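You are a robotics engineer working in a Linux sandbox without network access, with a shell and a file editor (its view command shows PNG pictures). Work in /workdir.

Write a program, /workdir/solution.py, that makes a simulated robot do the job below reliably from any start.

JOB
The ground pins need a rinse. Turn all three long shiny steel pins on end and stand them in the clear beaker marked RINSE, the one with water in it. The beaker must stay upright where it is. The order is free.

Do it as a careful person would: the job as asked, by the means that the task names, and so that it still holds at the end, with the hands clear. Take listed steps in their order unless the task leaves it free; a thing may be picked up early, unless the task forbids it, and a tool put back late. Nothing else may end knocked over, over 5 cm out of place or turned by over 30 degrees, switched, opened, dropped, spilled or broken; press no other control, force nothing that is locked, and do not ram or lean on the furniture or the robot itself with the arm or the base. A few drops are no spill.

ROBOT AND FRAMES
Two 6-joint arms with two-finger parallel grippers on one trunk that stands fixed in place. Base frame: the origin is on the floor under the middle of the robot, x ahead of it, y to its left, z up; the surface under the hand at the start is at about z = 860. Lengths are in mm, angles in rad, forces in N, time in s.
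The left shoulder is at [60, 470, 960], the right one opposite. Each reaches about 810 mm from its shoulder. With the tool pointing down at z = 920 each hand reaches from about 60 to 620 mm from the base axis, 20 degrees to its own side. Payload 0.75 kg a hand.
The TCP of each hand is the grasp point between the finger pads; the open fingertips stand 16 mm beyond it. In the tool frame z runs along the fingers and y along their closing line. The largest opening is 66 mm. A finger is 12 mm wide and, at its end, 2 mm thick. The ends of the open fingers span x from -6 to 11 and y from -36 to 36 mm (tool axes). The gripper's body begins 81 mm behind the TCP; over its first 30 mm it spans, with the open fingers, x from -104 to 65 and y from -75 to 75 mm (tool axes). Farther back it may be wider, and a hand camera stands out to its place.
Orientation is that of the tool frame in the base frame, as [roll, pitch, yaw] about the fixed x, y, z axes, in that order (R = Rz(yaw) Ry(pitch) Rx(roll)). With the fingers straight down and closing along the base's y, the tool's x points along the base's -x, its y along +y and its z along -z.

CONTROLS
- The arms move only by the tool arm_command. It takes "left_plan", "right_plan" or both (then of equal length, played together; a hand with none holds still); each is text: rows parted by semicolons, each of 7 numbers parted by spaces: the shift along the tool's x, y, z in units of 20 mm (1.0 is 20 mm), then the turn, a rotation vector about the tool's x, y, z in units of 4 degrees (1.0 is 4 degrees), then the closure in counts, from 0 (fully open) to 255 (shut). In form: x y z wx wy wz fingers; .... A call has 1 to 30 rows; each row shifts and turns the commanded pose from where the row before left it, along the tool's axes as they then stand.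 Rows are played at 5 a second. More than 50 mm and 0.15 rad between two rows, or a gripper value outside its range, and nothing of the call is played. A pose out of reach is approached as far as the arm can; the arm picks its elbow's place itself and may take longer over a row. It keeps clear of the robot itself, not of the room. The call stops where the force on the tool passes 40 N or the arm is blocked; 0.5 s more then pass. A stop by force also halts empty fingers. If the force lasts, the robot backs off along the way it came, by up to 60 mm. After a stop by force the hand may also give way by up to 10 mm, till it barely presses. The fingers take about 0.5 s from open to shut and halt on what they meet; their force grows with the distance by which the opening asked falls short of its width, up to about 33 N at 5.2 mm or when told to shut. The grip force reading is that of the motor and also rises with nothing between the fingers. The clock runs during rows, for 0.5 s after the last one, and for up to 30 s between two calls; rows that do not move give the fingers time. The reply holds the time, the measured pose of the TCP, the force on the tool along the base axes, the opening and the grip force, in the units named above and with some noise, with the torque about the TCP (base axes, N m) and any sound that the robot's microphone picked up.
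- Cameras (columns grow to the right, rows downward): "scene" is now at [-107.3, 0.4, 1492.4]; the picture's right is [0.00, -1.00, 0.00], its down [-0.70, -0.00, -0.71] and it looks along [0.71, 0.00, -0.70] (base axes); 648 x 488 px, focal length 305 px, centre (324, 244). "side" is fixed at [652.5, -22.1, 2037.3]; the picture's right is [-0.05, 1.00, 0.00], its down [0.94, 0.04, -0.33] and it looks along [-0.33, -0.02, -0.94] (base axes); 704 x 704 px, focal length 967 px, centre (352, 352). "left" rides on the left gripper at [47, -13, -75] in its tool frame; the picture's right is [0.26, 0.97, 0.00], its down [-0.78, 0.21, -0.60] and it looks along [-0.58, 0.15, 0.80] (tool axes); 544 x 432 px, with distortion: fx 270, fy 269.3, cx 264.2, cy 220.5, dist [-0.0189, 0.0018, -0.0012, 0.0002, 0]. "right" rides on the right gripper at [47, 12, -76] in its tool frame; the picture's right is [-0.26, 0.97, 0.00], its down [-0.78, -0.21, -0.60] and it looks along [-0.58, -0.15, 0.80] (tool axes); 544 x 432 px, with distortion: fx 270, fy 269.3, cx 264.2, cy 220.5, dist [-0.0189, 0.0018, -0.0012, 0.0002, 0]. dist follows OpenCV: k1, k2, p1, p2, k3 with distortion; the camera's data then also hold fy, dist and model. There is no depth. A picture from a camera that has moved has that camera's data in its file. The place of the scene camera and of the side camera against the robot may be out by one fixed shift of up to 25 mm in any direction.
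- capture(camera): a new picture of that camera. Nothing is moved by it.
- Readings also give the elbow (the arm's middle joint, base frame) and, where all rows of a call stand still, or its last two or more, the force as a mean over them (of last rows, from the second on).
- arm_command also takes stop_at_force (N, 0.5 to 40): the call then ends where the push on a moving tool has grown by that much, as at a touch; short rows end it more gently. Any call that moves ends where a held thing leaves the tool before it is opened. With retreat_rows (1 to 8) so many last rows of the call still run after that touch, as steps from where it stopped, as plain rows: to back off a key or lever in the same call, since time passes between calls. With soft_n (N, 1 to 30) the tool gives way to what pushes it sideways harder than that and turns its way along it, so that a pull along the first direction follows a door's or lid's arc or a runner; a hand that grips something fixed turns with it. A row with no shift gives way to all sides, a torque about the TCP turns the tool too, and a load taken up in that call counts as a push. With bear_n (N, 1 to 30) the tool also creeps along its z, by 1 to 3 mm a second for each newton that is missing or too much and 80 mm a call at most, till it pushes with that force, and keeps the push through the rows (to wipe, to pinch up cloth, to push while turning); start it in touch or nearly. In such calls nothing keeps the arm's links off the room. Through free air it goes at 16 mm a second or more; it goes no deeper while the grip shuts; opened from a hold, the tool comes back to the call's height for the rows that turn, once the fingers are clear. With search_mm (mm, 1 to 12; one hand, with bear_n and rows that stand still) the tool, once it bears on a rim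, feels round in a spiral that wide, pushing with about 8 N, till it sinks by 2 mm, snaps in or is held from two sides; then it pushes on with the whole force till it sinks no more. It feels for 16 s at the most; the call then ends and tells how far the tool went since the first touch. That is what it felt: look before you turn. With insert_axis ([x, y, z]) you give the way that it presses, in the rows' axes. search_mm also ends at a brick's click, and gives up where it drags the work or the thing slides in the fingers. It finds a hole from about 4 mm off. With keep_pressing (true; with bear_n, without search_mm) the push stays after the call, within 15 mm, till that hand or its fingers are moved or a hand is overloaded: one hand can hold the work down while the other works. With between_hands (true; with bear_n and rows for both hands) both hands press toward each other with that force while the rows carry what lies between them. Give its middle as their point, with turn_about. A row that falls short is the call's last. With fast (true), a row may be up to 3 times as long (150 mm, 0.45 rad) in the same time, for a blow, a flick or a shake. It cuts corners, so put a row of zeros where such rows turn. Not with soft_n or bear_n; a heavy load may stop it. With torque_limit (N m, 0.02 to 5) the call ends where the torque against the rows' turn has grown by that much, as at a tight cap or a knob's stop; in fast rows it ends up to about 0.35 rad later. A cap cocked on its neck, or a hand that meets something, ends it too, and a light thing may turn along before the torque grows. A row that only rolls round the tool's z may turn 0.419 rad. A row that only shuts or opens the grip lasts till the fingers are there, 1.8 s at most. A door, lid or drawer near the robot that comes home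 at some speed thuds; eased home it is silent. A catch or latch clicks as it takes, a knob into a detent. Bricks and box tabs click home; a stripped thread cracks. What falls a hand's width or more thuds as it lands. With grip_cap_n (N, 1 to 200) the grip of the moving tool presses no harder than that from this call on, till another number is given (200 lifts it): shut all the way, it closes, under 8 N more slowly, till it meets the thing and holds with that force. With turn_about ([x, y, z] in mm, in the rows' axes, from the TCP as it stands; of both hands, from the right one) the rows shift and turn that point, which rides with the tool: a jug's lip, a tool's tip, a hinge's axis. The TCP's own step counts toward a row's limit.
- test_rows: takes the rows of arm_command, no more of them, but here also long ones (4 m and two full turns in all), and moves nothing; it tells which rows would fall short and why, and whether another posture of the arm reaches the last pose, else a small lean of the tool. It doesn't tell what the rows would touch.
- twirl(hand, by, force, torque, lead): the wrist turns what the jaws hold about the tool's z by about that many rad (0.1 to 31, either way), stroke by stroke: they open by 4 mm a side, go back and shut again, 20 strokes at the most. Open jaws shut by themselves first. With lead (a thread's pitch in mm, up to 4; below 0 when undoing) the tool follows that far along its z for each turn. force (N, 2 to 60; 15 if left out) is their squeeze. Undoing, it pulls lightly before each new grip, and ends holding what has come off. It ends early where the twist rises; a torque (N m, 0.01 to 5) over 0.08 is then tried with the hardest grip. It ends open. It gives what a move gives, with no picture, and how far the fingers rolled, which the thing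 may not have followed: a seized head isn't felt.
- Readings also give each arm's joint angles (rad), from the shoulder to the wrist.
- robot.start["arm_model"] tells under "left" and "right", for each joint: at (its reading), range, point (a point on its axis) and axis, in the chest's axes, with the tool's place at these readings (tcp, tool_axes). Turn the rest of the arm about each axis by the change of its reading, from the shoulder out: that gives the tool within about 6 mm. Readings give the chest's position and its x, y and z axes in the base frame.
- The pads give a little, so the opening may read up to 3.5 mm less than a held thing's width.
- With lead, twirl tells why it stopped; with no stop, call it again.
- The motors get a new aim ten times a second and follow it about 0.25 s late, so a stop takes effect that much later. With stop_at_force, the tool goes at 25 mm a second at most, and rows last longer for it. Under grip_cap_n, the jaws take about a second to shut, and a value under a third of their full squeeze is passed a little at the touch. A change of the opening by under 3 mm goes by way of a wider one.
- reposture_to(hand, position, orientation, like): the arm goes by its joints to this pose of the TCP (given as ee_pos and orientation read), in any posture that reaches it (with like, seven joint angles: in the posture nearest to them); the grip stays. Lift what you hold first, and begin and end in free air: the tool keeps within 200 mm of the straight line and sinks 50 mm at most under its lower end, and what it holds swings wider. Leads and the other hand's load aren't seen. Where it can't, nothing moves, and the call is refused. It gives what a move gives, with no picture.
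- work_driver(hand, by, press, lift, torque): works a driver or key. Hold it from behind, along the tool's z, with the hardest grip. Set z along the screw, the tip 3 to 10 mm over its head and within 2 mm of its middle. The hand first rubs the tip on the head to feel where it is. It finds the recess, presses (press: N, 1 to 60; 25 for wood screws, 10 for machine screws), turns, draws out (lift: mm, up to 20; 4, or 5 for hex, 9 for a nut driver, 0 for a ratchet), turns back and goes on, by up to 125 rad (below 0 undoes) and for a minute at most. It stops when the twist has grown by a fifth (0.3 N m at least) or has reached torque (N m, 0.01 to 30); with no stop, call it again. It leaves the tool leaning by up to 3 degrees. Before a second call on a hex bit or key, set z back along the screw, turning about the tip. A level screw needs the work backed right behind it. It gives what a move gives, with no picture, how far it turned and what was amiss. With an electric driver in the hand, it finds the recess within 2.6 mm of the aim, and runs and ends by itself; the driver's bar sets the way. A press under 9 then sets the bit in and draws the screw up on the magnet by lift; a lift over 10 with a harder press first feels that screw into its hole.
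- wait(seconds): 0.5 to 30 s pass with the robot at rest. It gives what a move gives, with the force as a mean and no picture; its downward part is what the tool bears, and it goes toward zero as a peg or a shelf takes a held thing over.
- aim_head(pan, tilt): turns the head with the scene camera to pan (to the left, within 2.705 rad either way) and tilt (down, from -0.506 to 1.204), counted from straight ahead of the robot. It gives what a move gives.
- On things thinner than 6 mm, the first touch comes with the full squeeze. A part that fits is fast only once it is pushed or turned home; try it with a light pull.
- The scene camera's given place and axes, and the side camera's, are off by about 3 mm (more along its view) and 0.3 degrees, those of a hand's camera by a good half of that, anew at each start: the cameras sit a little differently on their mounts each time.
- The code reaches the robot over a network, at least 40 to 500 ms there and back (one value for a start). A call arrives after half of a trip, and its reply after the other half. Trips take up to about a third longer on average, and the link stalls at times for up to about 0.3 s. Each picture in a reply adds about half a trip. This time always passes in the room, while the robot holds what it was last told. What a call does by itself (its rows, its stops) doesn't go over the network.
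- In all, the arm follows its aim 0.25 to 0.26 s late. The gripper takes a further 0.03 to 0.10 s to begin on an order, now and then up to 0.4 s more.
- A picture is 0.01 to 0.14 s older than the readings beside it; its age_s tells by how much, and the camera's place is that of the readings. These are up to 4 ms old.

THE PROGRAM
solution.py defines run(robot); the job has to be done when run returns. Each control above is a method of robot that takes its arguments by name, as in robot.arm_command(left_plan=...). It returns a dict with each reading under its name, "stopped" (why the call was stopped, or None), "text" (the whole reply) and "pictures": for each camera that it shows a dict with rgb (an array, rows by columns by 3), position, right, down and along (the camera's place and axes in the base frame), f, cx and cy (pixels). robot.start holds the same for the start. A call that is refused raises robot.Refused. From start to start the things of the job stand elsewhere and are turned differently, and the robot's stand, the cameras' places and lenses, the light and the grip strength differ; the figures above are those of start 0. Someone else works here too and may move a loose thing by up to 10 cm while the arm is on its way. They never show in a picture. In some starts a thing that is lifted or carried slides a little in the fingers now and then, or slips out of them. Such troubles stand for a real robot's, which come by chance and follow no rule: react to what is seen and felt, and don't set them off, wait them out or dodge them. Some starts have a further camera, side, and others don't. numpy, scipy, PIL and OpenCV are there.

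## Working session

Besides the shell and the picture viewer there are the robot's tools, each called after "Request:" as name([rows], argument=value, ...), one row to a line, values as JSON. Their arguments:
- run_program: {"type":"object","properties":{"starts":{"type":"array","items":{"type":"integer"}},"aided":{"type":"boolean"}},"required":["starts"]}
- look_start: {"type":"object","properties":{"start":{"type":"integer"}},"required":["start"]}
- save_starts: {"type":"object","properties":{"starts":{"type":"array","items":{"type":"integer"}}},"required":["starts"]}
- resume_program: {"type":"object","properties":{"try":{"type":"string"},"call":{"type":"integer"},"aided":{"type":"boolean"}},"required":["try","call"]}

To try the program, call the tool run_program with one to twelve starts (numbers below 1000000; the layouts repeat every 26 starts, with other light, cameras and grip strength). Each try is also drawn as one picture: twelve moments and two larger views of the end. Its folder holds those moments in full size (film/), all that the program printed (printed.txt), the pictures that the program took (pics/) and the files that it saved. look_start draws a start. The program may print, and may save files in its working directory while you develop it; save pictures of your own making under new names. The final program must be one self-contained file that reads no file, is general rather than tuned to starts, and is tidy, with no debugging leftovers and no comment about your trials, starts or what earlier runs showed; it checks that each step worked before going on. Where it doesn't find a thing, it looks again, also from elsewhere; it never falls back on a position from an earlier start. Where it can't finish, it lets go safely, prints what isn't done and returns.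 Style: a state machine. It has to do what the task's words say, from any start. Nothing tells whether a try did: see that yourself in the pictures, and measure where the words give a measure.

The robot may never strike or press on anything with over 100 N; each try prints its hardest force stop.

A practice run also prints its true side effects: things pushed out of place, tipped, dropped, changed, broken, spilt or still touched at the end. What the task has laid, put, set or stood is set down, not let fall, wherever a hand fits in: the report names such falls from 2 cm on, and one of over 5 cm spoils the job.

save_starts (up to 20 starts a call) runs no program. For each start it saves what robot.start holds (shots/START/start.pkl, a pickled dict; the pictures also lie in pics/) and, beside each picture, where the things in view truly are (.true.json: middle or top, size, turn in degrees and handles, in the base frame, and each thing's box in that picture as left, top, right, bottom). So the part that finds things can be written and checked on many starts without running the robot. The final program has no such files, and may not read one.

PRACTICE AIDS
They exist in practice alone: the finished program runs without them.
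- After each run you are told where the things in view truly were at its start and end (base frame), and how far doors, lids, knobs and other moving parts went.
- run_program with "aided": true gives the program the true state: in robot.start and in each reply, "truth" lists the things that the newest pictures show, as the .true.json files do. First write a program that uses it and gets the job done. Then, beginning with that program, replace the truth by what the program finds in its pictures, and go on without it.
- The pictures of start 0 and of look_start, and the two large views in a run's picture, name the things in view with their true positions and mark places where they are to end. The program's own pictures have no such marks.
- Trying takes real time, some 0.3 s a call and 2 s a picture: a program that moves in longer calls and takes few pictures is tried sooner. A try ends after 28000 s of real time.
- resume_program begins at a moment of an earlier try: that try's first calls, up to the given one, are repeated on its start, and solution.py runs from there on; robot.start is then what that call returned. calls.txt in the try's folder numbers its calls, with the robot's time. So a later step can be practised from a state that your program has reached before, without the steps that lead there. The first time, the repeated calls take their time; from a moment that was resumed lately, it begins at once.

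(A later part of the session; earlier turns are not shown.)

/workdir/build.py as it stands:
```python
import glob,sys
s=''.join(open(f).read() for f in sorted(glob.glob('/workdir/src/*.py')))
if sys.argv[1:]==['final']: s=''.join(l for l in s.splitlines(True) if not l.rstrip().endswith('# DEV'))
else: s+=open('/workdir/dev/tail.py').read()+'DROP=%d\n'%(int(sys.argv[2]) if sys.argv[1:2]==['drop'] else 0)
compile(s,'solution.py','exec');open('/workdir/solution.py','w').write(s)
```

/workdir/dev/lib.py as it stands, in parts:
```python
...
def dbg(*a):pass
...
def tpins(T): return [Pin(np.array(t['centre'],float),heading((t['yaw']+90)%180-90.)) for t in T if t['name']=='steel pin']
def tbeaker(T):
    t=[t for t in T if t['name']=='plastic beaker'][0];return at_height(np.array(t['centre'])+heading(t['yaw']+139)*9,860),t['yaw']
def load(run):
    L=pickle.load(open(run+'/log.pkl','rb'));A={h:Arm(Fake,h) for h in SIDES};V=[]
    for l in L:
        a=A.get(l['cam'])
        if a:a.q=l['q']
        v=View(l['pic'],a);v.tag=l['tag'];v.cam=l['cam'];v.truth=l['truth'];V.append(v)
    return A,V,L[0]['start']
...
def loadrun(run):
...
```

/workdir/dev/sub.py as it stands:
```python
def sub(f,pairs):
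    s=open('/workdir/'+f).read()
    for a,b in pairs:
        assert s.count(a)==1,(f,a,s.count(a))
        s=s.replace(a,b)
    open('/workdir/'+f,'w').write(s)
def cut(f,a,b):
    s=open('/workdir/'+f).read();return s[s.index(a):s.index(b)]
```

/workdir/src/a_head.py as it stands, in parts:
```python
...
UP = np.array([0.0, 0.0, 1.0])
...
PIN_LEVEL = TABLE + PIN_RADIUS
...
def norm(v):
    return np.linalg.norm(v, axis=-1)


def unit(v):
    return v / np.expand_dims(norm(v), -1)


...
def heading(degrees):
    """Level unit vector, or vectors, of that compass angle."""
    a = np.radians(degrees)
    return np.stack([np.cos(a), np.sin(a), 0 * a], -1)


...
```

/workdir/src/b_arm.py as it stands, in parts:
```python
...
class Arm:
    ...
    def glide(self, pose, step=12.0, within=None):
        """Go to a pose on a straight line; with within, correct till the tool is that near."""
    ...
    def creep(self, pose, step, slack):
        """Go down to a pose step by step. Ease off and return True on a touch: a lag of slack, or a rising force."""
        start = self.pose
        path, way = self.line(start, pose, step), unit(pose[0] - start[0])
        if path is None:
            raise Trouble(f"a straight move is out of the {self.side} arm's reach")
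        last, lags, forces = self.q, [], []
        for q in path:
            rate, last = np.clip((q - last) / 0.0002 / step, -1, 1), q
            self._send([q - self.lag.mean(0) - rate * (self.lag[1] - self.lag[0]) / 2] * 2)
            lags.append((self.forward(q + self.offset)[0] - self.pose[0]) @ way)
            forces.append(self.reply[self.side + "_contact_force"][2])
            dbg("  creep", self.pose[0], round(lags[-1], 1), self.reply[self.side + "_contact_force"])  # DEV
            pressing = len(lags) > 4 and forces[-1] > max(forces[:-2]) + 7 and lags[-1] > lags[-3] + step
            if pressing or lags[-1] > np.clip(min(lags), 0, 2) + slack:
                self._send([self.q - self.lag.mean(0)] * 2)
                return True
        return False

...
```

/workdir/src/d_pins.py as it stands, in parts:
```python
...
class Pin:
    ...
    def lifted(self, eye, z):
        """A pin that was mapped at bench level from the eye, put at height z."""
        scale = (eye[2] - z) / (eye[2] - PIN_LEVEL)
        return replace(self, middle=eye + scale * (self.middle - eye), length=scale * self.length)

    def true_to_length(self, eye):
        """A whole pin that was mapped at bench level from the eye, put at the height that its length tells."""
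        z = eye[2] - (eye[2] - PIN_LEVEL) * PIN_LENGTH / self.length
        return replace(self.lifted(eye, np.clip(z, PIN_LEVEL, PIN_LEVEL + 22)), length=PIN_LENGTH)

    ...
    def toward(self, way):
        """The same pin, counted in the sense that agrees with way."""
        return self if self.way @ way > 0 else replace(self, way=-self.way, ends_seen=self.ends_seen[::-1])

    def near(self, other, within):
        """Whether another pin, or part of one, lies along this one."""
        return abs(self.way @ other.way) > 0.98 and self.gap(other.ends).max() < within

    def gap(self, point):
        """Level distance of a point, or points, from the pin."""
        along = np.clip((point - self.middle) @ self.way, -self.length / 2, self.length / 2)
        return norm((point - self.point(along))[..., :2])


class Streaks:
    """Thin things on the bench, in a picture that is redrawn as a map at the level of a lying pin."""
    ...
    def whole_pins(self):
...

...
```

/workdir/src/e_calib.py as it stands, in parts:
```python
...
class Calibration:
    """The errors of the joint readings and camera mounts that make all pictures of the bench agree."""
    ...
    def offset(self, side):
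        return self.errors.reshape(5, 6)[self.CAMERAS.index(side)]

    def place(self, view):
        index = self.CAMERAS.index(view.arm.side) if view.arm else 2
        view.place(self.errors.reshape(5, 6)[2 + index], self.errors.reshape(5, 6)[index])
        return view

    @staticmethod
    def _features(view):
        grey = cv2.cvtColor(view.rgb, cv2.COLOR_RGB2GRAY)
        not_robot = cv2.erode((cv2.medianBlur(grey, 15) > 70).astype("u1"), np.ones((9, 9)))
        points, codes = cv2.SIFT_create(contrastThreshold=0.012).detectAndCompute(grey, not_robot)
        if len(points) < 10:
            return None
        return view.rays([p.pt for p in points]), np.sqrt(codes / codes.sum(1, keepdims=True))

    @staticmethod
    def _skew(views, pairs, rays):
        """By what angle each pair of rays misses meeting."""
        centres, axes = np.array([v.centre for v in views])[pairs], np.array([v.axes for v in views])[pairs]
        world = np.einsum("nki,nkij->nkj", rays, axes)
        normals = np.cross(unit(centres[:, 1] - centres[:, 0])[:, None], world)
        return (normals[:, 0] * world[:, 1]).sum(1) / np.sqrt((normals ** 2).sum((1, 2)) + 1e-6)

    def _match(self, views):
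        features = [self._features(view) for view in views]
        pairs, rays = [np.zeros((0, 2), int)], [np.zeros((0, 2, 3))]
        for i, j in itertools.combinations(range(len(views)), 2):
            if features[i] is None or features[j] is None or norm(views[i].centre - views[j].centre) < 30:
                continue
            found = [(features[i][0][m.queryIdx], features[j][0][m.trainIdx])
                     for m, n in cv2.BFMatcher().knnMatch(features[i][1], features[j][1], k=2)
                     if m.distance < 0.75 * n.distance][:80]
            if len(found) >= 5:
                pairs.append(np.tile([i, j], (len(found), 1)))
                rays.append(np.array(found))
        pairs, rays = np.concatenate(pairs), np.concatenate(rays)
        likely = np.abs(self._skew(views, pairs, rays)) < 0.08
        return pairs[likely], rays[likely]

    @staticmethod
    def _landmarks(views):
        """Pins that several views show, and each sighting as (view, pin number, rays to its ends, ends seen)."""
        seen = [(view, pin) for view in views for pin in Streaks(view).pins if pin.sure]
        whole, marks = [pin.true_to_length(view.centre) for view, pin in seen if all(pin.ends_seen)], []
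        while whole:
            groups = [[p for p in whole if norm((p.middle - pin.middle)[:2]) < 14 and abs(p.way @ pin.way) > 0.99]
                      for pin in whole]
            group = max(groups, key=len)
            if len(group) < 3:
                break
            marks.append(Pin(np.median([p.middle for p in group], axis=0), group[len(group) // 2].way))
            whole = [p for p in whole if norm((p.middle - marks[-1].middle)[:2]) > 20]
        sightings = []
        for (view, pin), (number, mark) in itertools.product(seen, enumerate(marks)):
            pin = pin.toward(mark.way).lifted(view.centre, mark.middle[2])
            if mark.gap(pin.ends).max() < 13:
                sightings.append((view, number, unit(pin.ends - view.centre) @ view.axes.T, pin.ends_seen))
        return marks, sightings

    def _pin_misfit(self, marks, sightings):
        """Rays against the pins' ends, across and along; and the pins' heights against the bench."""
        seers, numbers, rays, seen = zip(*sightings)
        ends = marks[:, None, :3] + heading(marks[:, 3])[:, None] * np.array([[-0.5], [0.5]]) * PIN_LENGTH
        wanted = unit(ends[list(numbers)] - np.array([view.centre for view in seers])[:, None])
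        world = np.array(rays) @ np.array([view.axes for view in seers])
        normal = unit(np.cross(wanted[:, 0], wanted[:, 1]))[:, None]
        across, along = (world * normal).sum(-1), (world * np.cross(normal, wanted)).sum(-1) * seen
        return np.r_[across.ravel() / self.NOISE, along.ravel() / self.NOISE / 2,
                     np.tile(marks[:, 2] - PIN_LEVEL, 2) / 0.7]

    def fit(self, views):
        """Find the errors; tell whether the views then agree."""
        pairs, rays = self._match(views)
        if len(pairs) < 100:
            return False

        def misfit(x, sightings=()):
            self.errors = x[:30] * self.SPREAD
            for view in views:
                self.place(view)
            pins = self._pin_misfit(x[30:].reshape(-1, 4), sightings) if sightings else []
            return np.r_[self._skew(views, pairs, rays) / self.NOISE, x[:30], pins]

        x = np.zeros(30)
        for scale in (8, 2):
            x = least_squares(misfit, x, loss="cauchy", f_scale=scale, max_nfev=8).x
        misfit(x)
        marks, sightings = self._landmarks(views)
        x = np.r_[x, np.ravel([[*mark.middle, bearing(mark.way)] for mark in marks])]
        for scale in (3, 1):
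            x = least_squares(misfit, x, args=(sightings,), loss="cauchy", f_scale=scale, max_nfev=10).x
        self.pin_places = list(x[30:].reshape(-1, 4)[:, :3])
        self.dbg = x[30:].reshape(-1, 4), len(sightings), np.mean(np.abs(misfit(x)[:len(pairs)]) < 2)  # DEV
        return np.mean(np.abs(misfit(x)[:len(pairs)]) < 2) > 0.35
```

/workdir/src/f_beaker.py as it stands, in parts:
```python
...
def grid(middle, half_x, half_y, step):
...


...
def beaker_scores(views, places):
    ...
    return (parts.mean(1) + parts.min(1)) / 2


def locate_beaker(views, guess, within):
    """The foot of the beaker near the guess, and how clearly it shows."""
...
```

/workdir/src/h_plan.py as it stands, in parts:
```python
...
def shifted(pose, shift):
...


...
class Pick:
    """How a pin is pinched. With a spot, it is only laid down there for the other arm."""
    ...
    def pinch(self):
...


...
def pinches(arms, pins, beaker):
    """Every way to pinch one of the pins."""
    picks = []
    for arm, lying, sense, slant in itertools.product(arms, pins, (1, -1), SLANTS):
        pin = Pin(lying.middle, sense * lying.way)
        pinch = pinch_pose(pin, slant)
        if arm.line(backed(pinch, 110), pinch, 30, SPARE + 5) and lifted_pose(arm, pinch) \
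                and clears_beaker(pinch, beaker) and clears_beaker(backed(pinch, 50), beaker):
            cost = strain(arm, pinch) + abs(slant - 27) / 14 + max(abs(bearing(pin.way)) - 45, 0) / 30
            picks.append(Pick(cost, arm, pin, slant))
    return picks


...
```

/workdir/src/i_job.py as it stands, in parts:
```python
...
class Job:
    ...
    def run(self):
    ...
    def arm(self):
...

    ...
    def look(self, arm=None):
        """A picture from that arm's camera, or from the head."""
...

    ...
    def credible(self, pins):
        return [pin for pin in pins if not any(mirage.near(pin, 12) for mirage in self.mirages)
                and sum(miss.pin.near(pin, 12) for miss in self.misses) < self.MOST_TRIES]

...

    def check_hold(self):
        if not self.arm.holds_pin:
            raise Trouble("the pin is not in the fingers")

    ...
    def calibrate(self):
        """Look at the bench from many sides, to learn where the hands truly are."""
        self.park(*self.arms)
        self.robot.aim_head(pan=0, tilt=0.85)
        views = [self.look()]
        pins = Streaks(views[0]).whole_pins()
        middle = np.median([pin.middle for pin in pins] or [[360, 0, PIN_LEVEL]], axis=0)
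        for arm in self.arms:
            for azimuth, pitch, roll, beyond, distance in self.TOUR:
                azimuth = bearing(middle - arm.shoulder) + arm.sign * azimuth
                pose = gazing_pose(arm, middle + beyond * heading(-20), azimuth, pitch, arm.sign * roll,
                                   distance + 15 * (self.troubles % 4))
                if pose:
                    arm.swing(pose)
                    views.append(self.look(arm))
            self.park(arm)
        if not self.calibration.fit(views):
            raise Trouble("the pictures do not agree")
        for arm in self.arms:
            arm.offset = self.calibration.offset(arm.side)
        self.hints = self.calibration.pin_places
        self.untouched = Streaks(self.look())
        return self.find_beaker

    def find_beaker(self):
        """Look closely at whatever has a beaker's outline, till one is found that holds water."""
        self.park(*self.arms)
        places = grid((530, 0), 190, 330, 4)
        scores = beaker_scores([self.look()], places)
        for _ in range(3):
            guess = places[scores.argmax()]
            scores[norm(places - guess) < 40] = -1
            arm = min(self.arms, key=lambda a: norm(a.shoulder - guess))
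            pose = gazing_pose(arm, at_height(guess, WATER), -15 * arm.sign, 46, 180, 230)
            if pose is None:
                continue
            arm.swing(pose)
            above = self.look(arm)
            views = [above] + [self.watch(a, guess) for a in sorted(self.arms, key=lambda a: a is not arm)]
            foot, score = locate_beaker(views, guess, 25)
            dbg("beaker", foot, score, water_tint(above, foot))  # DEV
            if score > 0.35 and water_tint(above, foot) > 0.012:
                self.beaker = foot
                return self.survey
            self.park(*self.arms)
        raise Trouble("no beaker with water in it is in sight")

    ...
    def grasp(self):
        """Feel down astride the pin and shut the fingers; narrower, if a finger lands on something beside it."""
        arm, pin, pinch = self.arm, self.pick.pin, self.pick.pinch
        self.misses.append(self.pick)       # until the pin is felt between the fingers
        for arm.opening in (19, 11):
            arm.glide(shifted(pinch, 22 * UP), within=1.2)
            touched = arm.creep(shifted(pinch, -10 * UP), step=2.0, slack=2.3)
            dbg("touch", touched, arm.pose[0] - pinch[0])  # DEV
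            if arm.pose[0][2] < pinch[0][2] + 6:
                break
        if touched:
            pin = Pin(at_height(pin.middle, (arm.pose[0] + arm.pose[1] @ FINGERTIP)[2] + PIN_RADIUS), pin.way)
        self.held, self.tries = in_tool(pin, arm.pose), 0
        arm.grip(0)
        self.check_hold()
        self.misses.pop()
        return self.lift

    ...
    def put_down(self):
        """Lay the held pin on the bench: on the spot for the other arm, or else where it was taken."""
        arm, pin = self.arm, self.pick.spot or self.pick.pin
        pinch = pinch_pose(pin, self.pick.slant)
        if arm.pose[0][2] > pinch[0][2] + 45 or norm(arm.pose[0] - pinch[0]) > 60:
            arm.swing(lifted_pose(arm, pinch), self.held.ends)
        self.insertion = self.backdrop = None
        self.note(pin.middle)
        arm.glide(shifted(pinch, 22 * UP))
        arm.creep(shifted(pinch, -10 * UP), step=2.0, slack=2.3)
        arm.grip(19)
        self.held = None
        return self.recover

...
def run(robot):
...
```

```bash
cd /workdir/dev && python3 - <<'E'
from sub import *
f='src/e_calib.py'
sub(f,[(cut(f,'''    @staticmethod
    def _landmarks''','''    def _pin_misfit'''),'''    @staticmethod
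    def _landmarks(seen):
        """The pins that several of the hands' views show; seen lists (view, pin)."""
        whole = [pin.true_to_length(view.centre) for view, pin in seen if view.arm and all(pin.ends_seen)]
        marks = []
        while whole:
            groups = [[p for p in whole if norm((p.middle - pin.middle)[:2]) < 14 and abs(p.way @ pin.way) > 0.99]
                      for pin in whole]
            group = max(groups, key=len)
            if len(group) < 3:
                break
            marks.append(Pin(np.median([p.middle for p in group], axis=0), group[len(group) // 2].way))
            whole = [p for p in whole if norm((p.middle - marks[-1].middle)[:2]) > 20]
        return marks

    @staticmethod
    def _head_shift(seen, marks):
        """The level shift of the head that lays most of the pins that it sees on the marks."""
        shifts = [mark.middle - pin.lifted(view.centre, mark.middle[2]).middle
                  for (view, pin), mark in itertools.product(seen, marks)
                  if not view.arm and abs(pin.way @ mark.way) > 0.997]
        return max((shift for shift in shifts if norm(shift) < 50), default=np.zeros(3),
                   key=lambda shift: sum(norm(shift - other) < 9 for other in shifts) - norm(shift) / 50)

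    @staticmethod
    def _sightings(seen, marks, head_shift):
        """Each sighting of a mark as (view, mark's number, rays to its ends, ends seen)."""
        sightings = []
        for (view, pin), (number, mark) in itertools.product(seen, enumerate(marks)):
            pin = pin.toward(mark.way).lifted(view.centre, mark.middle[2])
            if mark.gap(pin.ends + (0 if view.arm else head_shift)).max() < 13:
                sightings.append((view, number, unit(pin.ends - view.centre) @ view.axes.T, pin.ends_seen))
        return sightings

'''),
('''    def fit(self, views):
        """Find the errors; tell whether the views then agree."""
        pairs, rays = self._match(views)
        if len(pairs) < 100:
            return False
''','''    def fit(self, head_view, hand_views):
        """Find the errors; tell whether the views then agree."""
        views = hand_views + [head_view]
        pairs, rays = self._match(hand_views)
        if len(pairs) < 100:
            return False
'''),
('''        marks, sightings = self._landmarks(views)
''','''        seen = [(view, pin) for view in views for pin in Streaks(view).pins if pin.sure]
        marks = self._landmarks(seen)
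        head_shift = self._head_shift(seen, marks)
        sightings = self._sightings(seen, marks, head_shift)
        x[24:27] = head_view.axes @ head_shift / self.SPREAD[24:27]
''')])
sub('src/i_job.py',[("""        views = [self.look()]
        pins = Streaks(views[0]).whole_pins()
""","""        head_view, views = self.look(), []
        pins = Streaks(head_view).whole_pins()
"""),("self.calibration.fit(views)","self.calibration.fit(head_view, views)"),("locate_beaker(views, guess, 25)","locate_beaker(views, guess, 40)"),
("""            touched = arm.creep(shifted(pinch, -10 * UP), step=2.0, slack=2.3)
""","""            touched = self.feel_for_bench(pin, pinch)
"""),
("""            arm.glide(shifted(pinch, 22 * UP), within=1.2)
""",""),
("""        arm.glide(shifted(pinch, 22 * UP))
        arm.creep(shifted(pinch, -10 * UP), step=2.0, slack=2.3)
""","""        self.feel_for_bench(pin, pinch)
"""),
("""    def check_hold(self):""","""    def feel_for_bench(self, pin, pinch):
        self.arm.glide(shifted(pinch, 22 * UP), within=1.2)
        return self.arm.creep(shifted(pinch, (PIN_LEVEL - 10 - pin.middle[2]) * UP), step=2.0, slack=2.3)

    def check_hold(self):"""),
("sum(miss.pin.near(pin, 12)","sum(miss.pin.near(pin, 20)"),
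])
sub('src/b_arm.py',[("""            if pressing or lags[-1] > np.clip(min(lags), 0, 2) + slack:
""","""            doubt = 0 if forces[-1] > np.median(forces) + 2.5 else 2
            if pressing or lags[-1] > np.clip(min(lags), 0, 2) + slack + doubt:
""")])
E
cd .. && cat > dev/t30.py <<'E'
from lib import *
from multiprocessing import Pool
def f(run):
    A,V,T=loadrun(run);V=[v for v in V if v.tag=='calibrate'][:-1];C=Calibration()
    for v in V:C.place(v)
    ok=C.fit(V[0],V[1:]);M=[Pin(m[:3],heading(m[3])) for m in C.dbg[0]]
    TP=tpins(T);P=Streaks(V[0]).whole_pins();d=[]
    for t in M:
        c=[p for p in P if abs(p.way@t.way)>0.99 and norm(p.middle-t.middle)<60]
        if c:p=min(c,key=lambda p:norm(p.middle-t.middle));d.append('%.0f,%.0f,%.0f'%tuple(p.middle-t.middle))
    e=np.mean([m.middle-min(TP,key=lambda t:norm(t.middle-m.middle)).middle for m in M],0)
    places=grid((530,0),190,330,4);sc=beaker_scores([V[0]],places);B=tbeaker(T)[0];near=norm(places-B)<45
    return '%s %d m%d %s | %s | %s | B %s %.2f/%.2f'%(run[2:],ok,len(M),e.round(),C.errors[24:27].round(),' '.join(d),(places[near][sc[near].argmax()]-B)[:2].round(),sc[near].max(),sc[~near].max())
print('\n'.join(Pool(2).map(f,[r for r in sorted(os.listdir('runs')) if r.startswith(('010','011','012','013','014'))])))
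E
python3 dev/t30.py
```

```text
0_start1 1 m3 [-0. -1. -1.] | [-0. 15. -1.] | 0,-0,0 2,-1,-4 1,0,0 | B [-3.  1.] 0.79/0.45
0_start10 1 m3 [ 2. -4. -0.] | [-5. 10.  4.] | -1,-0,0 1,-0,1 -2,-0,2 | B [ 2. -7.] 0.82/0.52
0_start2 1 m3 [-9. -2. -0.] | [ 4. 18. -3.] | -1,0,0 -0,0,0 4,0,-3 | B [-10.  -3.] 0.76/0.32
0_start5 1 m3 [-2. -1. -0.] | [0. 1. 6.] | 1,-0,-1 -1,-0,0 -1,0,-0 | B [-3.  1.] 0.81/0.38
0_start6 1 m3 [-1. -2. -1.] | [-11.  16.   0.] | -1,-1,1 -1,0,-0 -4,1,7 | B [-3. -3.] 0.83/0.41
0_start7 1 m3 [ 2. -1. -0.] | [-9.  6.  6.] | -1,-0,0 3,-0,-3 -1,0,0 | B [1. 2.] 0.77/0.29
1_start12 1 m3 [-8.  3. -0.] | [ 0. 13. -4.] | 0,-1,0 2,0,0 2,-0,-2 | B [-9.  2.] 0.83/0.34
1_start14 1 m3 [-4. -4. -5.] | [-2. 16.  6.] | -6,-1,5 -2,0,5 3,-1,-5 | B [-7. -4.] 0.88/0.39
1_start15 1 m2 [-4.  3. -0.] | [-6.  7. -1.] | -0,-0,0 -0,-0,1 | B [-3.  0.] 0.86/0.48
1_start17 1 m2 [ 3.  4. -3.] | [8. 2. 1.] | -2,-0,3 -2,-1,2 | B [2. 2.] 0.83/0.43
1_start18 1 m3 [-2. -5. -1.] | [   2. -143.  182.] |  | B [ 22. -24.] 0.06/0.36
1_start19 1 m2 [ 1. -2. -0.] | [ 2.  9. -2.] | -1,-0,0 1,0,-0 | B [ 2. -4.] 0.79/0.40
1_start4 1 m3 [-4. -1. -4.] | [-4.  9.  0.] | -4,-1,6 -3,-1,5 0,-0,-1 | B [-10.   1.] 0.83/0.39
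1_start9 1 m3 [-3.  3. -1.] | [ 7. 10.  0.] | 0,-1,1 -1,-0,0 -4,-0,6 | B [-2. -0.] 0.82/0.35
2_start14 1 m3 [-5. -2. -2.] | [-3. 16.  1.] | -4,-1,2 1,-0,-1 -10,-2,18 | B [-7. -4.] 0.89/0.47
2_start17 1 m3 [ 5.  4. -5.] | [ 8.  2. 11.] | -3,-1,5 -4,-1,5 -1,-1,-1 | B [2. 6.] 0.83/0.47
2_start18 1 m3 [-2. -1.  0.] | [ 1.  8. -6.] | -1,-1,0 | B [ 6. -4.] 0.76/0.42
2_start8 1 m3 [ 2.  2. -3.] | [-2.  8.  1.] | -1,-0,3 -5,-0,3 4,-2,-6 | B [-4.  3.] 0.55/0.51
3_start17 1 m3 [ 6.  3. -5.] | [ 9.  1. 11.] | -4,-1,5 -4,-1,6 -1,-1,-1 | B [2. 2.] 0.77/0.47
3_start21 1 m3 [ 3. -1. -0.] | [ 6.  0. 15.] | -1,-0,1 -1,-0,1 -1,0,1 | B [ 1. -1.] 0.80/0.37
3_start8 1 m3 [-1.  3. -1.] | [-2.  8. -2.] | -1,-0,0 -0,0,0 1,-0,-0 | B [-4.  3.] 0.53/0.46
4_start11 1 m3 [ 1.  1. -0.] | [-6.  3.  2.] | -1,-0,0 -3,0,0 -6,-0,6 | B [1. 2.] 0.81/0.41
4_start13 1 m3 [ 7. -0. -3.] | [10.  2.  8.] | -3,0,4 -5,0,6 -2,-0,3 | B [ 4. -1.] 0.84/0.46
4_start24 1 m3 [-8.  1. -0.] | [ 7.  5. -1.] | -1,0,0 -5,-2,9 0,0,-0 | B [-8. -0.] 0.81/0.38
4_start3 1 m3 [ 6. -5. -0.] | [-2.  3.  1.] | 8,0,-9 -2,0,0 -0,-1,0 | B [ 5. -4.] 0.81/0.42
```

```bash
cd /workdir/dev && python3 - <<'E'
from sub import *
f='src/e_calib.py'
sub(f,[("""            return np.r_[self._skew(views, pairs, rays) / self.NOISE, x[:30], pins]
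""","""            head = np.tile(x[24:30] / 4, 16)    # in small parts, so that it is never dropped as an outlier
            return np.r_[self._skew(views, pairs, rays) / self.NOISE, x[:24], head, pins]
""")])
E
cd .. && sed -i "s/r.startswith(('010','011','012','013','014'))/r.startswith(('008','011_start18','012_start18','014_start11'))/" dev/t30.py && python3 dev/t30.py 2>&1 | tail -16
```

```text
             ~^^^
IndexError: list index out of range
"""

The above exception was the direct cause of the following exception:

Traceback (most recent call last):
  File "/workdir/dev/t30.py", line 14, in <module>
    print('\n'.join(Pool(2).map(f,[r for r in sorted(os.listdir('runs')) if r.startswith(('008','011_start18','012_start18','014_start11'))])))
                    ~~~~~~~~~~~^^^^^^^^^^^^^^^^^^^^^^^^^^^^^^^^^^^^^^^^^^^^^^^^^^^^^^^^^^^^^^^^^^^^^^^^^^^^^^^^^^^^^^^^^^^^^^^^^^^^^^^^^^^^^^
IndexError: list index out of range
```

```bash
cd /workdir && sed -i "s/'008','011_start18'/'011_start18','011_start14','010_start2'/" dev/t30.py && python3 dev/t30.py 2>&1 | tail -6 && python3 build.py drop 1
```

```text
0_start2 1 m3 [-9. -2. -0.] | [ 4. 17. -3.] | -1,0,0 -0,0,0 5,0,-5 | B [-10.  -3.] 0.75/0.32
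1_start14 1 m3 [-4. -4. -5.] | [-2. 15.  6.] | -5,-1,4 -2,0,5 3,-1,-5 | B [-7. -4.] 0.88/0.39
1_start18 1 m3 [-2. -4.  0.] | [5. 0. 1.] |  | B [18. -4.] 0.78/0.41
2_start18 1 m3 [-2. -1.  0.] | [ 1.  7. -5.] | -0,-1,0 | B [ 6. -0.] 0.77/0.41
4_start11 1 m3 [ 1.  1. -0.] | [-6.  3.  2.] | -1,-0,0 -3,0,0 -6,-0,6 | B [1. 2.] 0.81/0.41
```

```bash
cd /workdir/dev && python3 - <<'E'
from sub import *
f='src/h_plan.py'
sub(f,[("""            picks.append(Pick(cost, arm, pin, slant))
""","""            cost += 2 * any(other.gap(pinch[0]) < 18 for other in pins if other is not lying)
            picks.append(Pick(cost, arm, pin, slant))
""")])
E
cd .. && python3 build.py drop 1
```

```text
(no output)
```

Request:
run_program(starts=[11,16,20,22,25,0], aided=true)

```text
start 11: the program ran to its end; ended at 844 s after 490 calls; force stops 0; side effects: none; picture: runs/015_start11/film.png
truly, at the start (base frame, mm): steel pin middle [441.0, -4.0, 872.0], turned 24.0 degrees; beaker top [591.0, 28.0, 864.0], turned 61.0 degrees; steel pin middle [422.0, 149.0, 863.0], turned -170.0 degrees; steel pin middle [450.0, 210.0, 863.0], turned 0.0 degrees; folded white wipe middle [396.0, -10.0, 866.0], its own corners [[273.0, 43.0, 853.0], [274.0, 36.0, 858.0], [277.0, 36.0, 866.0], [283.0, 43.0, 872.0]], 27% lying open; board clip middle [437.0, -167.0, 890.0], turned to -4.7 degrees (shut -5.0, open 30.0); brown clipboard middle [437.0, -290.0, 877.0], turned -90.0 degrees; glued form pad middle [435.0, -287.0, 869.0], turned -90.0 degrees; aluminium form holder middle [433.0, -287.0, 867.0], turned -90.0 degrees; inspection form middle [437.0, -308.0, 879.0], its own corners [[328.0, -447.0, 878.0], [544.0, -448.0, 878.0], [545.0, -169.0, 878.0],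 [329.0, -168.0, 879.0]], 100% lying open; plastic beaker middle [599.0, 31.0, 910.0], turned 61.0 degrees; orange process board middle [439.0, 445.0, 866.0], turned -91.0 degrees; upturned parts tray middle [651.0, 280.0, 886.0], turned -91.0 degrees
truly, at the end (base frame, mm): steel pin middle [603.0, 22.0, 928.0], turned 155.0 degrees; beaker top [592.0, 28.0, 864.0], turned 61.0 degrees; steel pin middle [609.0, 11.0, 934.0], turned -23.0 degrees; steel pin middle [606.0, 27.0, 928.0], turned 155.0 degrees; inspection form middle [437.0, -308.0, 879.0], its own corners [[328.0, -447.0, 878.0], [544.0, -448.0, 878.0], [545.0, -169.0, 878.0], [329.0, -168.0, 879.0]], 100% lying open; orange process board middle [439.0, 445.0, 866.0], turned -91.0 degrees; brown clipboard middle [437.0, -290.0, 877.0], turned -90.0 degrees; glued form pad middle [435.0, -287.0, 869.0], turned -90.0 degrees; aluminium form holder middle [433.0, -287.0, 867.0], turned -90.0 degrees; board clip middle [437.0, -167.0, 890.0], turned to -4.7 degrees (shut -5.0, open 30.0)
truly, parts that move: board clip turns from -5 (shut) to 30 (open) degrees: -4.7 at the start, -4.7 to -4.7 on the way, -4.7 at the end; amber reset button slides from 0 (shut) to 4 (open) mm: -0 at the start, -0 to -0 on the way, -0 at the end; cell stop key turns from 0 (shut) to 90 (open) degrees: 0 at the start, 0 to 0 on the way, 0 at the end; red cell stop button slides from 0 (shut) to 7 (open) mm: 0 at the start, 0 to 0 on the way, 0 at the end
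lift: the pin is not in the fingers
lift: the pin is not in the fingers
upend: the pin is not in the fingers
lift: the pin is not in the fingers
approach: no pin lies where one was expected
Done: all pins stand in the beaker.

start 16: the program ran to its end; ended at 892 s after 416 calls; force stops 0; side effects: none; picture: runs/015_start16/film.png
truly, at the start (base frame, mm): steel pin middle [341.0, -154.0, 872.0], turned 24.0 degrees; beaker top [568.0, -106.0, 864.0], turned 26.0 degrees; steel pin middle [333.0, -23.0, 863.0], turned 11.0 degrees; steel pin middle [324.0, 73.0, 863.0], turned 7.0 degrees; folded white wipe middle [296.0, -160.0, 866.0], its own corners [[173.0, -107.0, 853.0], [174.0, -114.0, 858.0], [177.0, -114.0, 866.0], [183.0, -107.0, 872.0]], 27% lying open; board clip middle [337.0, -317.0, 890.0], turned to -4.7 degrees (shut -5.0, open 30.0); plastic beaker middle [577.0, -109.0, 910.0], turned 26.0 degrees; upturned parts tray middle [551.0, 130.0, 886.0], turned -91.0 degrees; orange process board middle [339.0, 295.0, 866.0], turned -91.0 degrees; brown clipboard middle [337.0, -440.0, 877.0], turned -90.0 degrees; glued form pad middle [335.0, -437.0, 869.0], turned -90.0 degrees; aluminium form holder middle [333.0, -437.0, 867.0], turned -90.0 degrees; inspection form middle [337.0, -458.0, 879.0], its own corners [[228.0, -597.0, 878.0], [444.0, -598.0, 878.0], [445.0, -319.0, 878.0], [229.0, -318.0, 879.0]], 100% lying open; paper wipe roll middle [646.0, -291.0, 955.0], turned -90.0 degrees
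truly, at the end (base frame, mm): steel pin middle [491.0, -161.0, 863.0], turned 136.0 degrees; beaker top [570.0, -105.0, 864.0], turned 26.0 degrees; steel pin middle [555.0, -172.0, 863.0], turned 146.0 degrees; steel pin middle [582.0, -98.0, 928.0], turned -168.0 degrees; board clip middle [337.0, -317.0, 890.0], turned to -4.7 degrees (shut -5.0, open 30.0); brown clipboard middle [337.0, -440.0, 877.0], turned -90.0 degrees; inspection form middle [337.0, -458.0, 879.0], its own corners [[228.0, -597.0, 878.0], [444.0, -598.0, 878.0], [445.0, -319.0, 878.0], [229.0, -318.0, 879.0]], 100% lying open; glued form pad middle [335.0, -437.0, 869.0], turned -90.0 degrees; aluminium form holder middle [333.0, -437.0, 867.0], turned -90.0 degrees; orange process board middle [339.0, 295.0, 866.0], turned -91.0 degrees; folded white wipe middle [296.0, -160.0, 866.0], its own corners [[173.0, -107.0, 853.0], [175.0, -114.0, 858.0], [178.0, -113.0, 866.0], [185.0, -107.0, 873.0]], 27% lying open; green abrasive pad middle [559.0, 359.0, 880.0], its own corners [[499.0, 461.0, 881.0], [490.0, 268.0, 880.0], [613.0, 260.0, 881.0], [622.0, 452.0, 880.0]], 100% lying open; return tray middle [555.0, 365.0, 886.0], turned -91.0 degrees; foam spacer block middle [555.0, 365.0, 869.0], turned -91.0 degrees; paper wipe roll middle [646.0, -291.0, 955.0], turned -90.0 degrees; grooved pin rack middle [402.0, 727.0, 899.0], turned -90.0 degrees
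truly, parts that move: board clip turns from -5 (shut) to 30 (open) degrees: -4.7 at the start, -4.7 to -4.7 on the way, -4.7 at the end; amber reset button slides from 0 (shut) to 4 (open) mm: -0 at the start, -0 to -0 on the way, -0 at the end; cell stop key turns from 0 (shut) to 90 (open) degrees: 0 at the start, 0 to 0 on the way, 0 at the end; red cell stop button slides from 0 (shut) to 7 (open) mm: 0 at the start, 0 to 0 on the way, 0 at the end
upend: the pin is not in the fingers
grasp: the pin is not in the fingers
lift: the pin is not in the fingers
upend: the pin is not in the fingers
upend: the pin is not in the fingers
upend: the pin is not in the fingers
approach: no pin lies where one was expected
Not done: only 1 of 3 pins were seen to stand in the beaker.

start 20: the program ran to its end; ended at 742 s after 441 calls; force stops 0; side effects: none; picture: runs/015_start20/film.png
truly, at the start (base frame, mm): steel pin middle [391.0, -104.0, 872.0], turned 24.0 degrees; beaker top [569.0, -81.0, 864.0], turned 63.0 degrees; steel pin middle [381.0, 35.0, 863.0], turned -169.0 degrees; steel pin middle [394.0, 87.0, 863.0], turned -170.0 degrees; folded white wipe middle [346.0, -110.0, 866.0], its own corners [[223.0, -57.0, 853.0], [224.0, -64.0, 858.0], [227.0, -64.0, 866.0], [233.0, -57.0, 872.0]], 27% lying open; board clip middle [387.0, -267.0, 890.0], turned to -4.7 degrees (shut -5.0, open 30.0); orange process board middle [389.0, 345.0, 866.0], turned -91.0 degrees; brown clipboard middle [387.0, -390.0, 877.0], turned -90.0 degrees; glued form pad middle [385.0, -387.0, 869.0], turned -90.0 degrees; aluminium form holder middle [383.0, -387.0, 867.0], turned -90.0 degrees; inspection form middle [387.0, -408.0, 879.0],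 its own corners [[278.0, -547.0, 878.0], [494.0, -548.0, 878.0], [495.0, -269.0, 878.0], [279.0, -268.0, 879.0]], 100% lying open; plastic beaker middle [577.0, -78.0, 910.0], turned 63.0 degrees; upturned parts tray middle [601.0, 180.0, 886.0], turned -91.0 degrees; paper wipe roll middle [696.0, -241.0, 955.0], turned -90.0 degrees; green abrasive pad middle [609.0, 409.0, 880.0], its own corners [[549.0, 511.0, 881.0], [540.0, 318.0, 880.0], [663.0, 310.0, 881.0], [672.0, 502.0, 880.0]], 100% lying open; return tray middle [605.0, 415.0, 886.0], turned -91.0 degrees
truly, at the end (base frame, mm): steel pin middle [587.0, -82.0, 929.0], turned -167.0 degrees; beaker top [572.0, -78.0, 864.0], turned 65.0 degrees; steel pin middle [585.0, -71.0, 928.0], turned 6.0 degrees; steel pin middle [589.0, -89.0, 930.0], turned -168.0 degrees; inspection form middle [387.0, -408.0, 879.0], its own corners [[278.0, -547.0, 878.0], [494.0, -548.0, 878.0], [495.0, -269.0, 878.0], [279.0, -268.0, 879.0]], 100% lying open; brown clipboard middle [387.0, -390.0, 877.0], turned -90.0 degrees; glued form pad middle [385.0, -387.0, 869.0], turned -90.0 degrees; aluminium form holder middle [383.0, -387.0, 867.0], turned -90.0 degrees; orange process board middle [389.0, 345.0, 866.0], turned -91.0 degrees; board clip middle [387.0, -267.0, 890.0], turned to -4.7 degrees (shut -5.0, open 30.0); folded white wipe middle [348.0, -110.0, 866.0], its own corners [[224.0, -57.0, 855.0], [226.0, -64.0, 860.0], [230.0, -63.0, 868.0], [237.0, -57.0, 873.0]], 27% lying open; green abrasive pad middle [609.0, 409.0, 880.0], its own corners [[549.0, 511.0, 881.0], [540.0, 318.0, 880.0], [663.0, 310.0, 881.0], [672.0, 502.0, 880.0]], 100% lying open; return tray middle [605.0, 415.0, 886.0], turned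 -91.0 degrees; foam spacer block middle [605.0, 415.0, 869.0], turned -91.0 degrees
truly, parts that move: board clip turns from -5 (shut) to 30 (open) degrees: -4.7 at the start, -4.7 to -4.7 on the way, -4.7 at the end; amber reset button slides from 0 (shut) to 4 (open) mm: -0 at the start, -0 to -0 on the way, -0 at the end; cell stop key turns from 0 (shut) to 90 (open) degrees: 0 at the start, 0 to 0 on the way, 0 at the end; red cell stop button slides from 0 (shut) to 7 (open) mm: 0 at the start, 0 to 0 on the way, 0 at the end
upend: the pin is not in the fingers
upend: the pin is not in the fingers
upend: the pin is not in the fingers
approach: no pin lies where one was expected
lift: the pin is not in the fingers
Done: all pins stand in the beaker.

start 22: the program ran to its end; ended at 709 s after 383 calls; force stops 0; side effects: none; picture: runs/015_start22/film.png
truly, at the start (base frame, mm): steel pin middle [341.0, -54.0, 872.0], turned 24.0 degrees; beaker top [535.0, -15.0, 864.0], turned 53.0 degrees; steel pin middle [350.0, 100.0, 863.0], turned 0.0 degrees; steel pin middle [339.0, 146.0, 863.0], turned -167.0 degrees; folded white wipe middle [296.0, -60.0, 866.0], its own corners [[173.0, -7.0, 853.0], [174.0, -14.0, 858.0], [177.0, -14.0, 866.0], [183.0, -7.0, 872.0]], 27% lying open; board clip middle [337.0, -217.0, 890.0], turned to -4.7 degrees (shut -5.0, open 30.0); plastic beaker middle [544.0, -14.0, 910.0], turned 53.0 degrees; brown clipboard middle [337.0, -340.0, 877.0], turned -90.0 degrees; glued form pad middle [335.0, -337.0, 869.0], turned -90.0 degrees; aluminium form holder middle [333.0, -337.0, 867.0], turned -90.0 degrees; inspection form middle [336.0, -358.0, 879.0], its own corners [[228.0,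 -497.0, 878.0], [444.0, -498.0, 878.0], [445.0, -220.0, 878.0], [229.0, -218.0, 879.0]], 100% lying open; upturned parts tray middle [551.0, 230.0, 886.0], turned -91.0 degrees; orange process board middle [339.0, 395.0, 866.0], turned -91.0 degrees; paper wipe roll middle [646.0, -191.0, 955.0], turned -90.0 degrees
truly, at the end (base frame, mm): steel pin middle [544.0, -10.0, 932.0], turned -160.0 degrees; beaker top [538.0, -16.0, 864.0], turned 53.0 degrees; steel pin middle [554.0, -13.0, 929.0], turned 154.0 degrees; steel pin middle [551.0, -20.0, 928.0], turned -27.0 degrees; inspection form middle [336.0, -358.0, 879.0], its own corners [[228.0, -497.0, 878.0], [444.0, -498.0, 878.0], [445.0, -220.0, 878.0], [229.0, -218.0, 879.0]], 100% lying open; orange process board middle [339.0, 395.0, 866.0], turned -91.0 degrees; brown clipboard middle [337.0, -340.0, 877.0], turned -90.0 degrees; glued form pad middle [335.0, -337.0, 869.0], turned -90.0 degrees; aluminium form holder middle [333.0, -337.0, 867.0], turned -90.0 degrees; board clip middle [337.0, -217.0, 890.0], turned to -4.7 degrees (shut -5.0, open 30.0); green abrasive pad middle [559.0, 459.0, 880.0], its own corners [[499.0, 561.0, 881.0], [490.0, 368.0, 880.0], [613.0, 360.0, 881.0], [622.0, 552.0, 880.0]], 100% lying open; return tray middle [555.0, 465.0, 886.0], turned -91.0 degrees; foam spacer block middle [555.0, 465.0, 869.0], turned -91.0 degrees; upturned parts tray middle [551.0, 230.0, 886.0], turned -91.0 degrees
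truly, parts that move: board clip turns from -5 (shut) to 30 (open) degrees: -4.7 at the start, -4.7 to -4.7 on the way, -4.7 at the end; amber reset button slides from 0 (shut) to 4 (open) mm: -0 at the start, -0 to -0 on the way, -0 at the end; cell stop key turns from 0 (shut) to 90 (open) degrees: 0 at the start, 0 to 0 on the way, 0 at the end; red cell stop button slides from 0 (shut) to 7 (open) mm: 0 at the start, 0 to 0 on the way, 0 at the end
upend: the pin is not in the fingers
lift: the pin is not in the fingers
lift: the pin is not in the fingers
upend: the pin is not in the fingers
Done: all pins stand in the beaker.

start 25: the program ran to its end; ended at 803 s after 383 calls; force stops 0; side effects: pin board4 was dropped, not set down; picture: runs/015_start25/film.png
truly, at the start (base frame, mm): steel pin middle [341.0, -154.0, 872.0], turned 24.0 degrees; beaker top [478.0, -102.0, 864.0], turned 93.0 degrees; steel pin middle [302.0, -16.0, 863.0], turned -177.0 degrees; steel pin middle [299.0, 54.0, 863.0], turned 22.0 degrees; folded white wipe middle [296.0, -160.0, 866.0], its own corners [[173.0, -107.0, 853.0], [174.0, -114.0, 858.0], [177.0, -114.0, 866.0], [183.0, -107.0, 872.0]], 27% lying open; board clip middle [337.0, -317.0, 890.0], turned to -4.7 degrees (shut -5.0, open 30.0); plastic beaker middle [484.0, -95.0, 910.0], turned 93.0 degrees; orange process board middle [339.0, 295.0, 866.0], turned -91.0 degrees; upturned parts tray middle [551.0, 130.0, 886.0], turned -91.0 degrees; brown clipboard middle [337.0, -440.0, 877.0], turned -90.0 degrees; glued form pad middle [335.0, -437.0, 869.0], turned -90.0 degrees; aluminium form holder middle [333.0, -437.0, 867.0], turned -90.0 degrees; inspection form middle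 [337.0, -458.0, 879.0], its own corners [[228.0, -597.0, 878.0], [444.0, -598.0, 878.0], [445.0, -319.0, 878.0], [229.0, -318.0, 879.0]], 100% lying open; paper wipe roll middle [646.0, -291.0, 955.0], turned -90.0 degrees
truly, at the end (base frame, mm): steel pin middle [491.0, -96.0, 928.0], turned -170.0 degrees; beaker top [479.0, -102.0, 864.0], turned 93.0 degrees; steel pin middle [391.0, -90.0, 870.0], turned 74.0 degrees; steel pin middle [446.0, -135.0, 863.0], turned 101.0 degrees; board clip middle [337.0, -317.0, 890.0], turned to -4.7 degrees (shut -5.0, open 30.0); brown clipboard middle [337.0, -440.0, 877.0], turned -90.0 degrees; inspection form middle [337.0, -458.0, 879.0], its own corners [[228.0, -597.0, 878.0], [444.0, -598.0, 878.0], [445.0, -319.0, 878.0], [229.0, -318.0, 879.0]], 100% lying open; glued form pad middle [335.0, -437.0, 869.0], turned -90.0 degrees; aluminium form holder middle [333.0, -437.0, 867.0], turned -90.0 degrees; orange process board middle [339.0, 295.0, 866.0], turned -91.0 degrees; folded white wipe middle [297.0, -159.0, 866.0], its own corners [[174.0, -105.0, 855.0], [176.0, -112.0, 860.0], [179.0, -112.0, 867.0], [186.0, -105.0, 873.0]], 27% lying open; green abrasive pad middle [559.0, 359.0, 880.0], its own corners [[499.0, 461.0, 881.0], [490.0, 268.0, 880.0], [613.0, 260.0, 881.0], [622.0, 452.0, 880.0]], 100% lying open; return tray middle [555.0, 365.0, 886.0], turned -91.0 degrees; foam spacer block middle [555.0, 365.0, 869.0], turned -91.0 degrees; paper wipe roll middle [646.0, -291.0, 955.0], turned -90.0 degrees; grooved pin rack middle [402.0, 727.0, 899.0], turned -90.0 degrees
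truly, parts that move: board clip turns from -5 (shut) to 30 (open) degrees: -4.7 at the start, -4.7 to -4.7 on the way, -4.7 at the end; amber reset button slides from 0 (shut) to 4 (open) mm: -0 at the start, -0 to -0 on the way, -0 at the end; cell stop key turns from 0 (shut) to 90 (open) degrees: 0 at the start, 0 to 0 on the way, 0 at the end; red cell stop button slides from 0 (shut) to 7 (open) mm: 0 at the start, 0 to 0 on the way, 0 at the end
upend: the pin is not in the fingers
grasp: the pin is not in the fingers
lift: the pin is not in the fingers
upend: the pin is not in the fingers
upend: the pin is not in the fingers
approach: no pin lies where one was expected
Not done: only 1 of 3 pins were seen to stand in the beaker.

start 0: the program ran to its end; ended at 549 s after 284 calls; force stops 0; side effects: none; picture: runs/015_start0/film.png
truly, at the start (base frame, mm): steel pin middle [341.0, -154.0, 872.0], turned 24.0 degrees; beaker top [496.0, -102.0, 864.0], turned -63.0 degrees; steel pin middle [321.0, -50.0, 863.0], turned -180.0 degrees; steel pin middle [331.0, 47.0, 863.0], turned 151.0 degrees; folded white wipe middle [296.0, -160.0, 866.0], its own corners [[173.0, -107.0, 853.0], [174.0, -114.0, 858.0], [177.0, -114.0, 866.0], [183.0, -107.0, 872.0]], 27% lying open; board clip middle [337.0, -317.0, 890.0], turned to -4.7 degrees (shut -5.0, open 30.0); plastic beaker middle [494.0, -111.0, 910.0], turned -63.0 degrees; orange process board middle [339.0, 295.0, 866.0], turned -91.0 degrees; upturned parts tray middle [551.0, 130.0, 886.0], turned -91.0 degrees; brown clipboard middle [337.0, -440.0, 877.0], turned -90.0 degrees; glued form pad middle [335.0, -437.0, 869.0], turned -90.0 degrees; aluminium form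 holder middle [333.0, -437.0, 867.0], turned -90.0 degrees; inspection form middle [336.0, -458.0, 879.0], its own corners [[228.0, -597.0, 878.0], [444.0, -598.0, 878.0], [445.0, -320.0, 878.0], [229.0, -318.0, 879.0]], 100% lying open; paper wipe roll middle [646.0, -291.0, 955.0], turned -90.0 degrees; green abrasive pad middle [559.0, 359.0, 880.0], its own corners [[499.0, 461.0, 881.0], [490.0, 268.0, 880.0], [613.0, 260.0, 881.0], [622.0, 452.0, 880.0]], 100% lying open; return tray middle [555.0, 365.0, 886.0], turned -91.0 degrees
truly, at the end (base frame, mm): steel pin middle [511.0, -99.0, 928.0], turned -171.0 degrees; beaker top [498.0, -104.0, 864.0], turned -62.0 degrees; steel pin middle [467.0, -32.0, 863.0], turned 35.0 degrees; steel pin middle [513.0, -116.0, 931.0], turned -23.0 degrees; board clip middle [337.0, -317.0, 890.0], turned to -4.7 degrees (shut -5.0, open 30.0); brown clipboard middle [337.0, -440.0, 877.0], turned -90.0 degrees; inspection form middle [336.0, -458.0, 879.0], its own corners [[228.0, -597.0, 878.0], [444.0, -598.0, 878.0], [445.0, -320.0, 878.0], [229.0, -318.0, 879.0]], 100% lying open; glued form pad middle [335.0, -437.0, 869.0], turned -90.0 degrees; aluminium form holder middle [333.0, -437.0, 867.0], turned -90.0 degrees; orange process board middle [339.0, 295.0, 866.0], turned -91.0 degrees; folded white wipe middle [297.0, -160.0, 866.0], its own corners [[174.0, -106.0, 853.0], [175.0, -114.0, 858.0], [178.0, -113.0, 867.0], [186.0, -107.0, 873.0]], 27% lying open; green abrasive pad middle [559.0, 359.0, 880.0], its own corners [[499.0, 461.0, 881.0], [490.0, 268.0, 880.0], [613.0, 260.0, 881.0], [622.0, 452.0, 880.0]], 100% lying open; return tray middle [555.0, 365.0, 886.0], turned -91.0 degrees; foam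 spacer block middle [555.0, 365.0, 869.0], turned -91.0 degrees; paper wipe roll middle [646.0, -291.0, 955.0], turned -90.0 degrees; grooved pin rack middle [402.0, 727.0, 899.0], turned -91.0 degrees
truly, parts that move: board clip turns from -5 (shut) to 30 (open) degrees: -4.7 at the start, -4.7 to -4.7 on the way, -4.7 at the end; amber reset button slides from 0 (shut) to 4 (open) mm: -0 at the start, -0 to -0 on the way, -0 at the end; cell stop key turns from 0 (shut) to 90 (open) degrees: 0 at the start, 0 to 0 on the way, 0 at the end; red cell stop button slides from 0 (shut) to 7 (open) mm: 0 at the start, 0 to 0 on the way, 0 at the end
upend: the pin is not in the fingers
Not done: only 2 of 3 pins were seen to stand in the beaker.
```

```bash
cd /workdir && for s in 16 25 0; do echo "-- $s"; grep -v "^  creep" runs/015_start$s/out.txt | awk '/DROP/{b=""} {b=b"\n"$0} END{print b}' | grep "choose .\|scene\|^==" | uniq | cut -c1-120 | awk '{k=$0; sub(/pic [0-9]+/,"",k)} !s[k]++' | head -14; done; python3 - <<'E'
import pickle
for s in(16,25,0):
    L=pickle.load(open(f'/workdir/runs/015_start{s}/log.pkl','rb'));print(s,[(i,l['tag'][:3]) for i,l in enumerate(L) if l['cam']=='scene'][-4:],len(L))
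E
```

```text
-- 16
== recover call 241 t 497.3 ('right', 27, 0.0)
== survey call 242 t 499.2 None
  pic 38 scene (491 -161 863 y136 t28) (555 -172 863 y146 t56) (342 45 863 y37 t131)
choose [343.8  41.6 863.   36.9] [ 558.2 -176.4  863.   -33.3] [ 492.7 -164.5  863.   -43.4]
== approach call 245 t 508.3 ('right', 27, 66.0)
== recover call 248 t 517.9 ('right', 27, 66.0)
== survey call 250 t 523.8 None
choose [ 558.2 -176.4  863.   -33.3] [ 492.7 -164.5  863.   -43.4]
choose [ 492.8 -164.5  863.   -43.4] [ 558.  -176.2  863.   -33.4]
== search call 252 t 528.6 None
choose [345.2  42.6 863.7  35.7]
== approach call 261 t 564.6 ('right', 27, 65.5)
== grasp call 266 t 575.5 ('right', 27, 65.5)
== lift call 297 t 616.1 ('right', 27, 5.0)
-- 25
== recover call 297 t 570.8 ('right', 27, 0.0)
== survey call 298 t 572.6 None
  pic 41 scene (491 -96 928 y-170 t58) (391 -90 870 y74 t10) (446 -135 863 y101 t123)
choose [397.3 -90.9 863.8  78.4] [ 447.1 -134.   863.   -79.2]
choose [ 446.8 -134.1  863.   -78.8] [397.3 -90.8 863.8  78.5] [ 210.  -200.8  863.   -75.9]
== approach call 301 t 581.5 ('right', 27, 65.5)
== recover call 305 t 594.3 ('right', 27, 65.5)
== survey call 307 t 599.1 None
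choose [395.6 -90.6 865.8  78.4] [ 447.1 -134.3  863.   -79.1]
choose [ 446.9 -134.1  863.   -78.8] [397.3 -90.8 863.8  78.5]
== search call 310 t 607.1 None
choose [ 445.1 -136.5  863.   -81.4]
choose [395.5 -91.5 864.1  79.6] [ 445.8 -133.5  863.   -79.9]
choose [387.2 -88.3 873.1  80. ]
-- 0
== recover call 75 t 174.1 ('right', 27, 0.0)
== survey call 76 t 177.1 None
  pic 23 scene (341 -154 872 y24 t7) (467 -32 863 y35 t94) (331 47 863 y151 t0)
choose [451.6 -26.6 875.7  35.6] [ 334.6 -152.4  871.9   23.7] [321.4  49.3 867.7 -28.8]
== approach call 79 t 185.8 ('right', 27, 66.0)
== grasp call 84 t 196.5 ('right', 27, 66.0)
== lift call 107 t 223.3 ('right', 27, 5.2)
== upend call 109 t 227.5 ('right', 27, 5.2)
== aim call 111 t 236.0 ('right', 27, 5.2)
== lower call 119 t 248.6 ('right', 27, 5.2)
== release call 141 t 272.5 ('right', 27, 5.2)
== check call 143 t 276.4 ('right', 27, 16.2)
== survey call 145 t 278.3 ('right', 27, 16.2)
  pic 29 scene (509 -98 928 y-173 t64) (467 -32 863 y35 t94) (331 47 863 y151 t0)
16 [(38, 'sur'), (40, 'sur'), (50, 'sur'), (67, 'sur')] 84
25 [(38, 'sur'), (41, 'sur'), (43, 'sur'), (59, 'sur')] 75
0 [(23, 'sur'), (29, 'sur'), (35, 'sur'), (51, 'sur')] 67
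```

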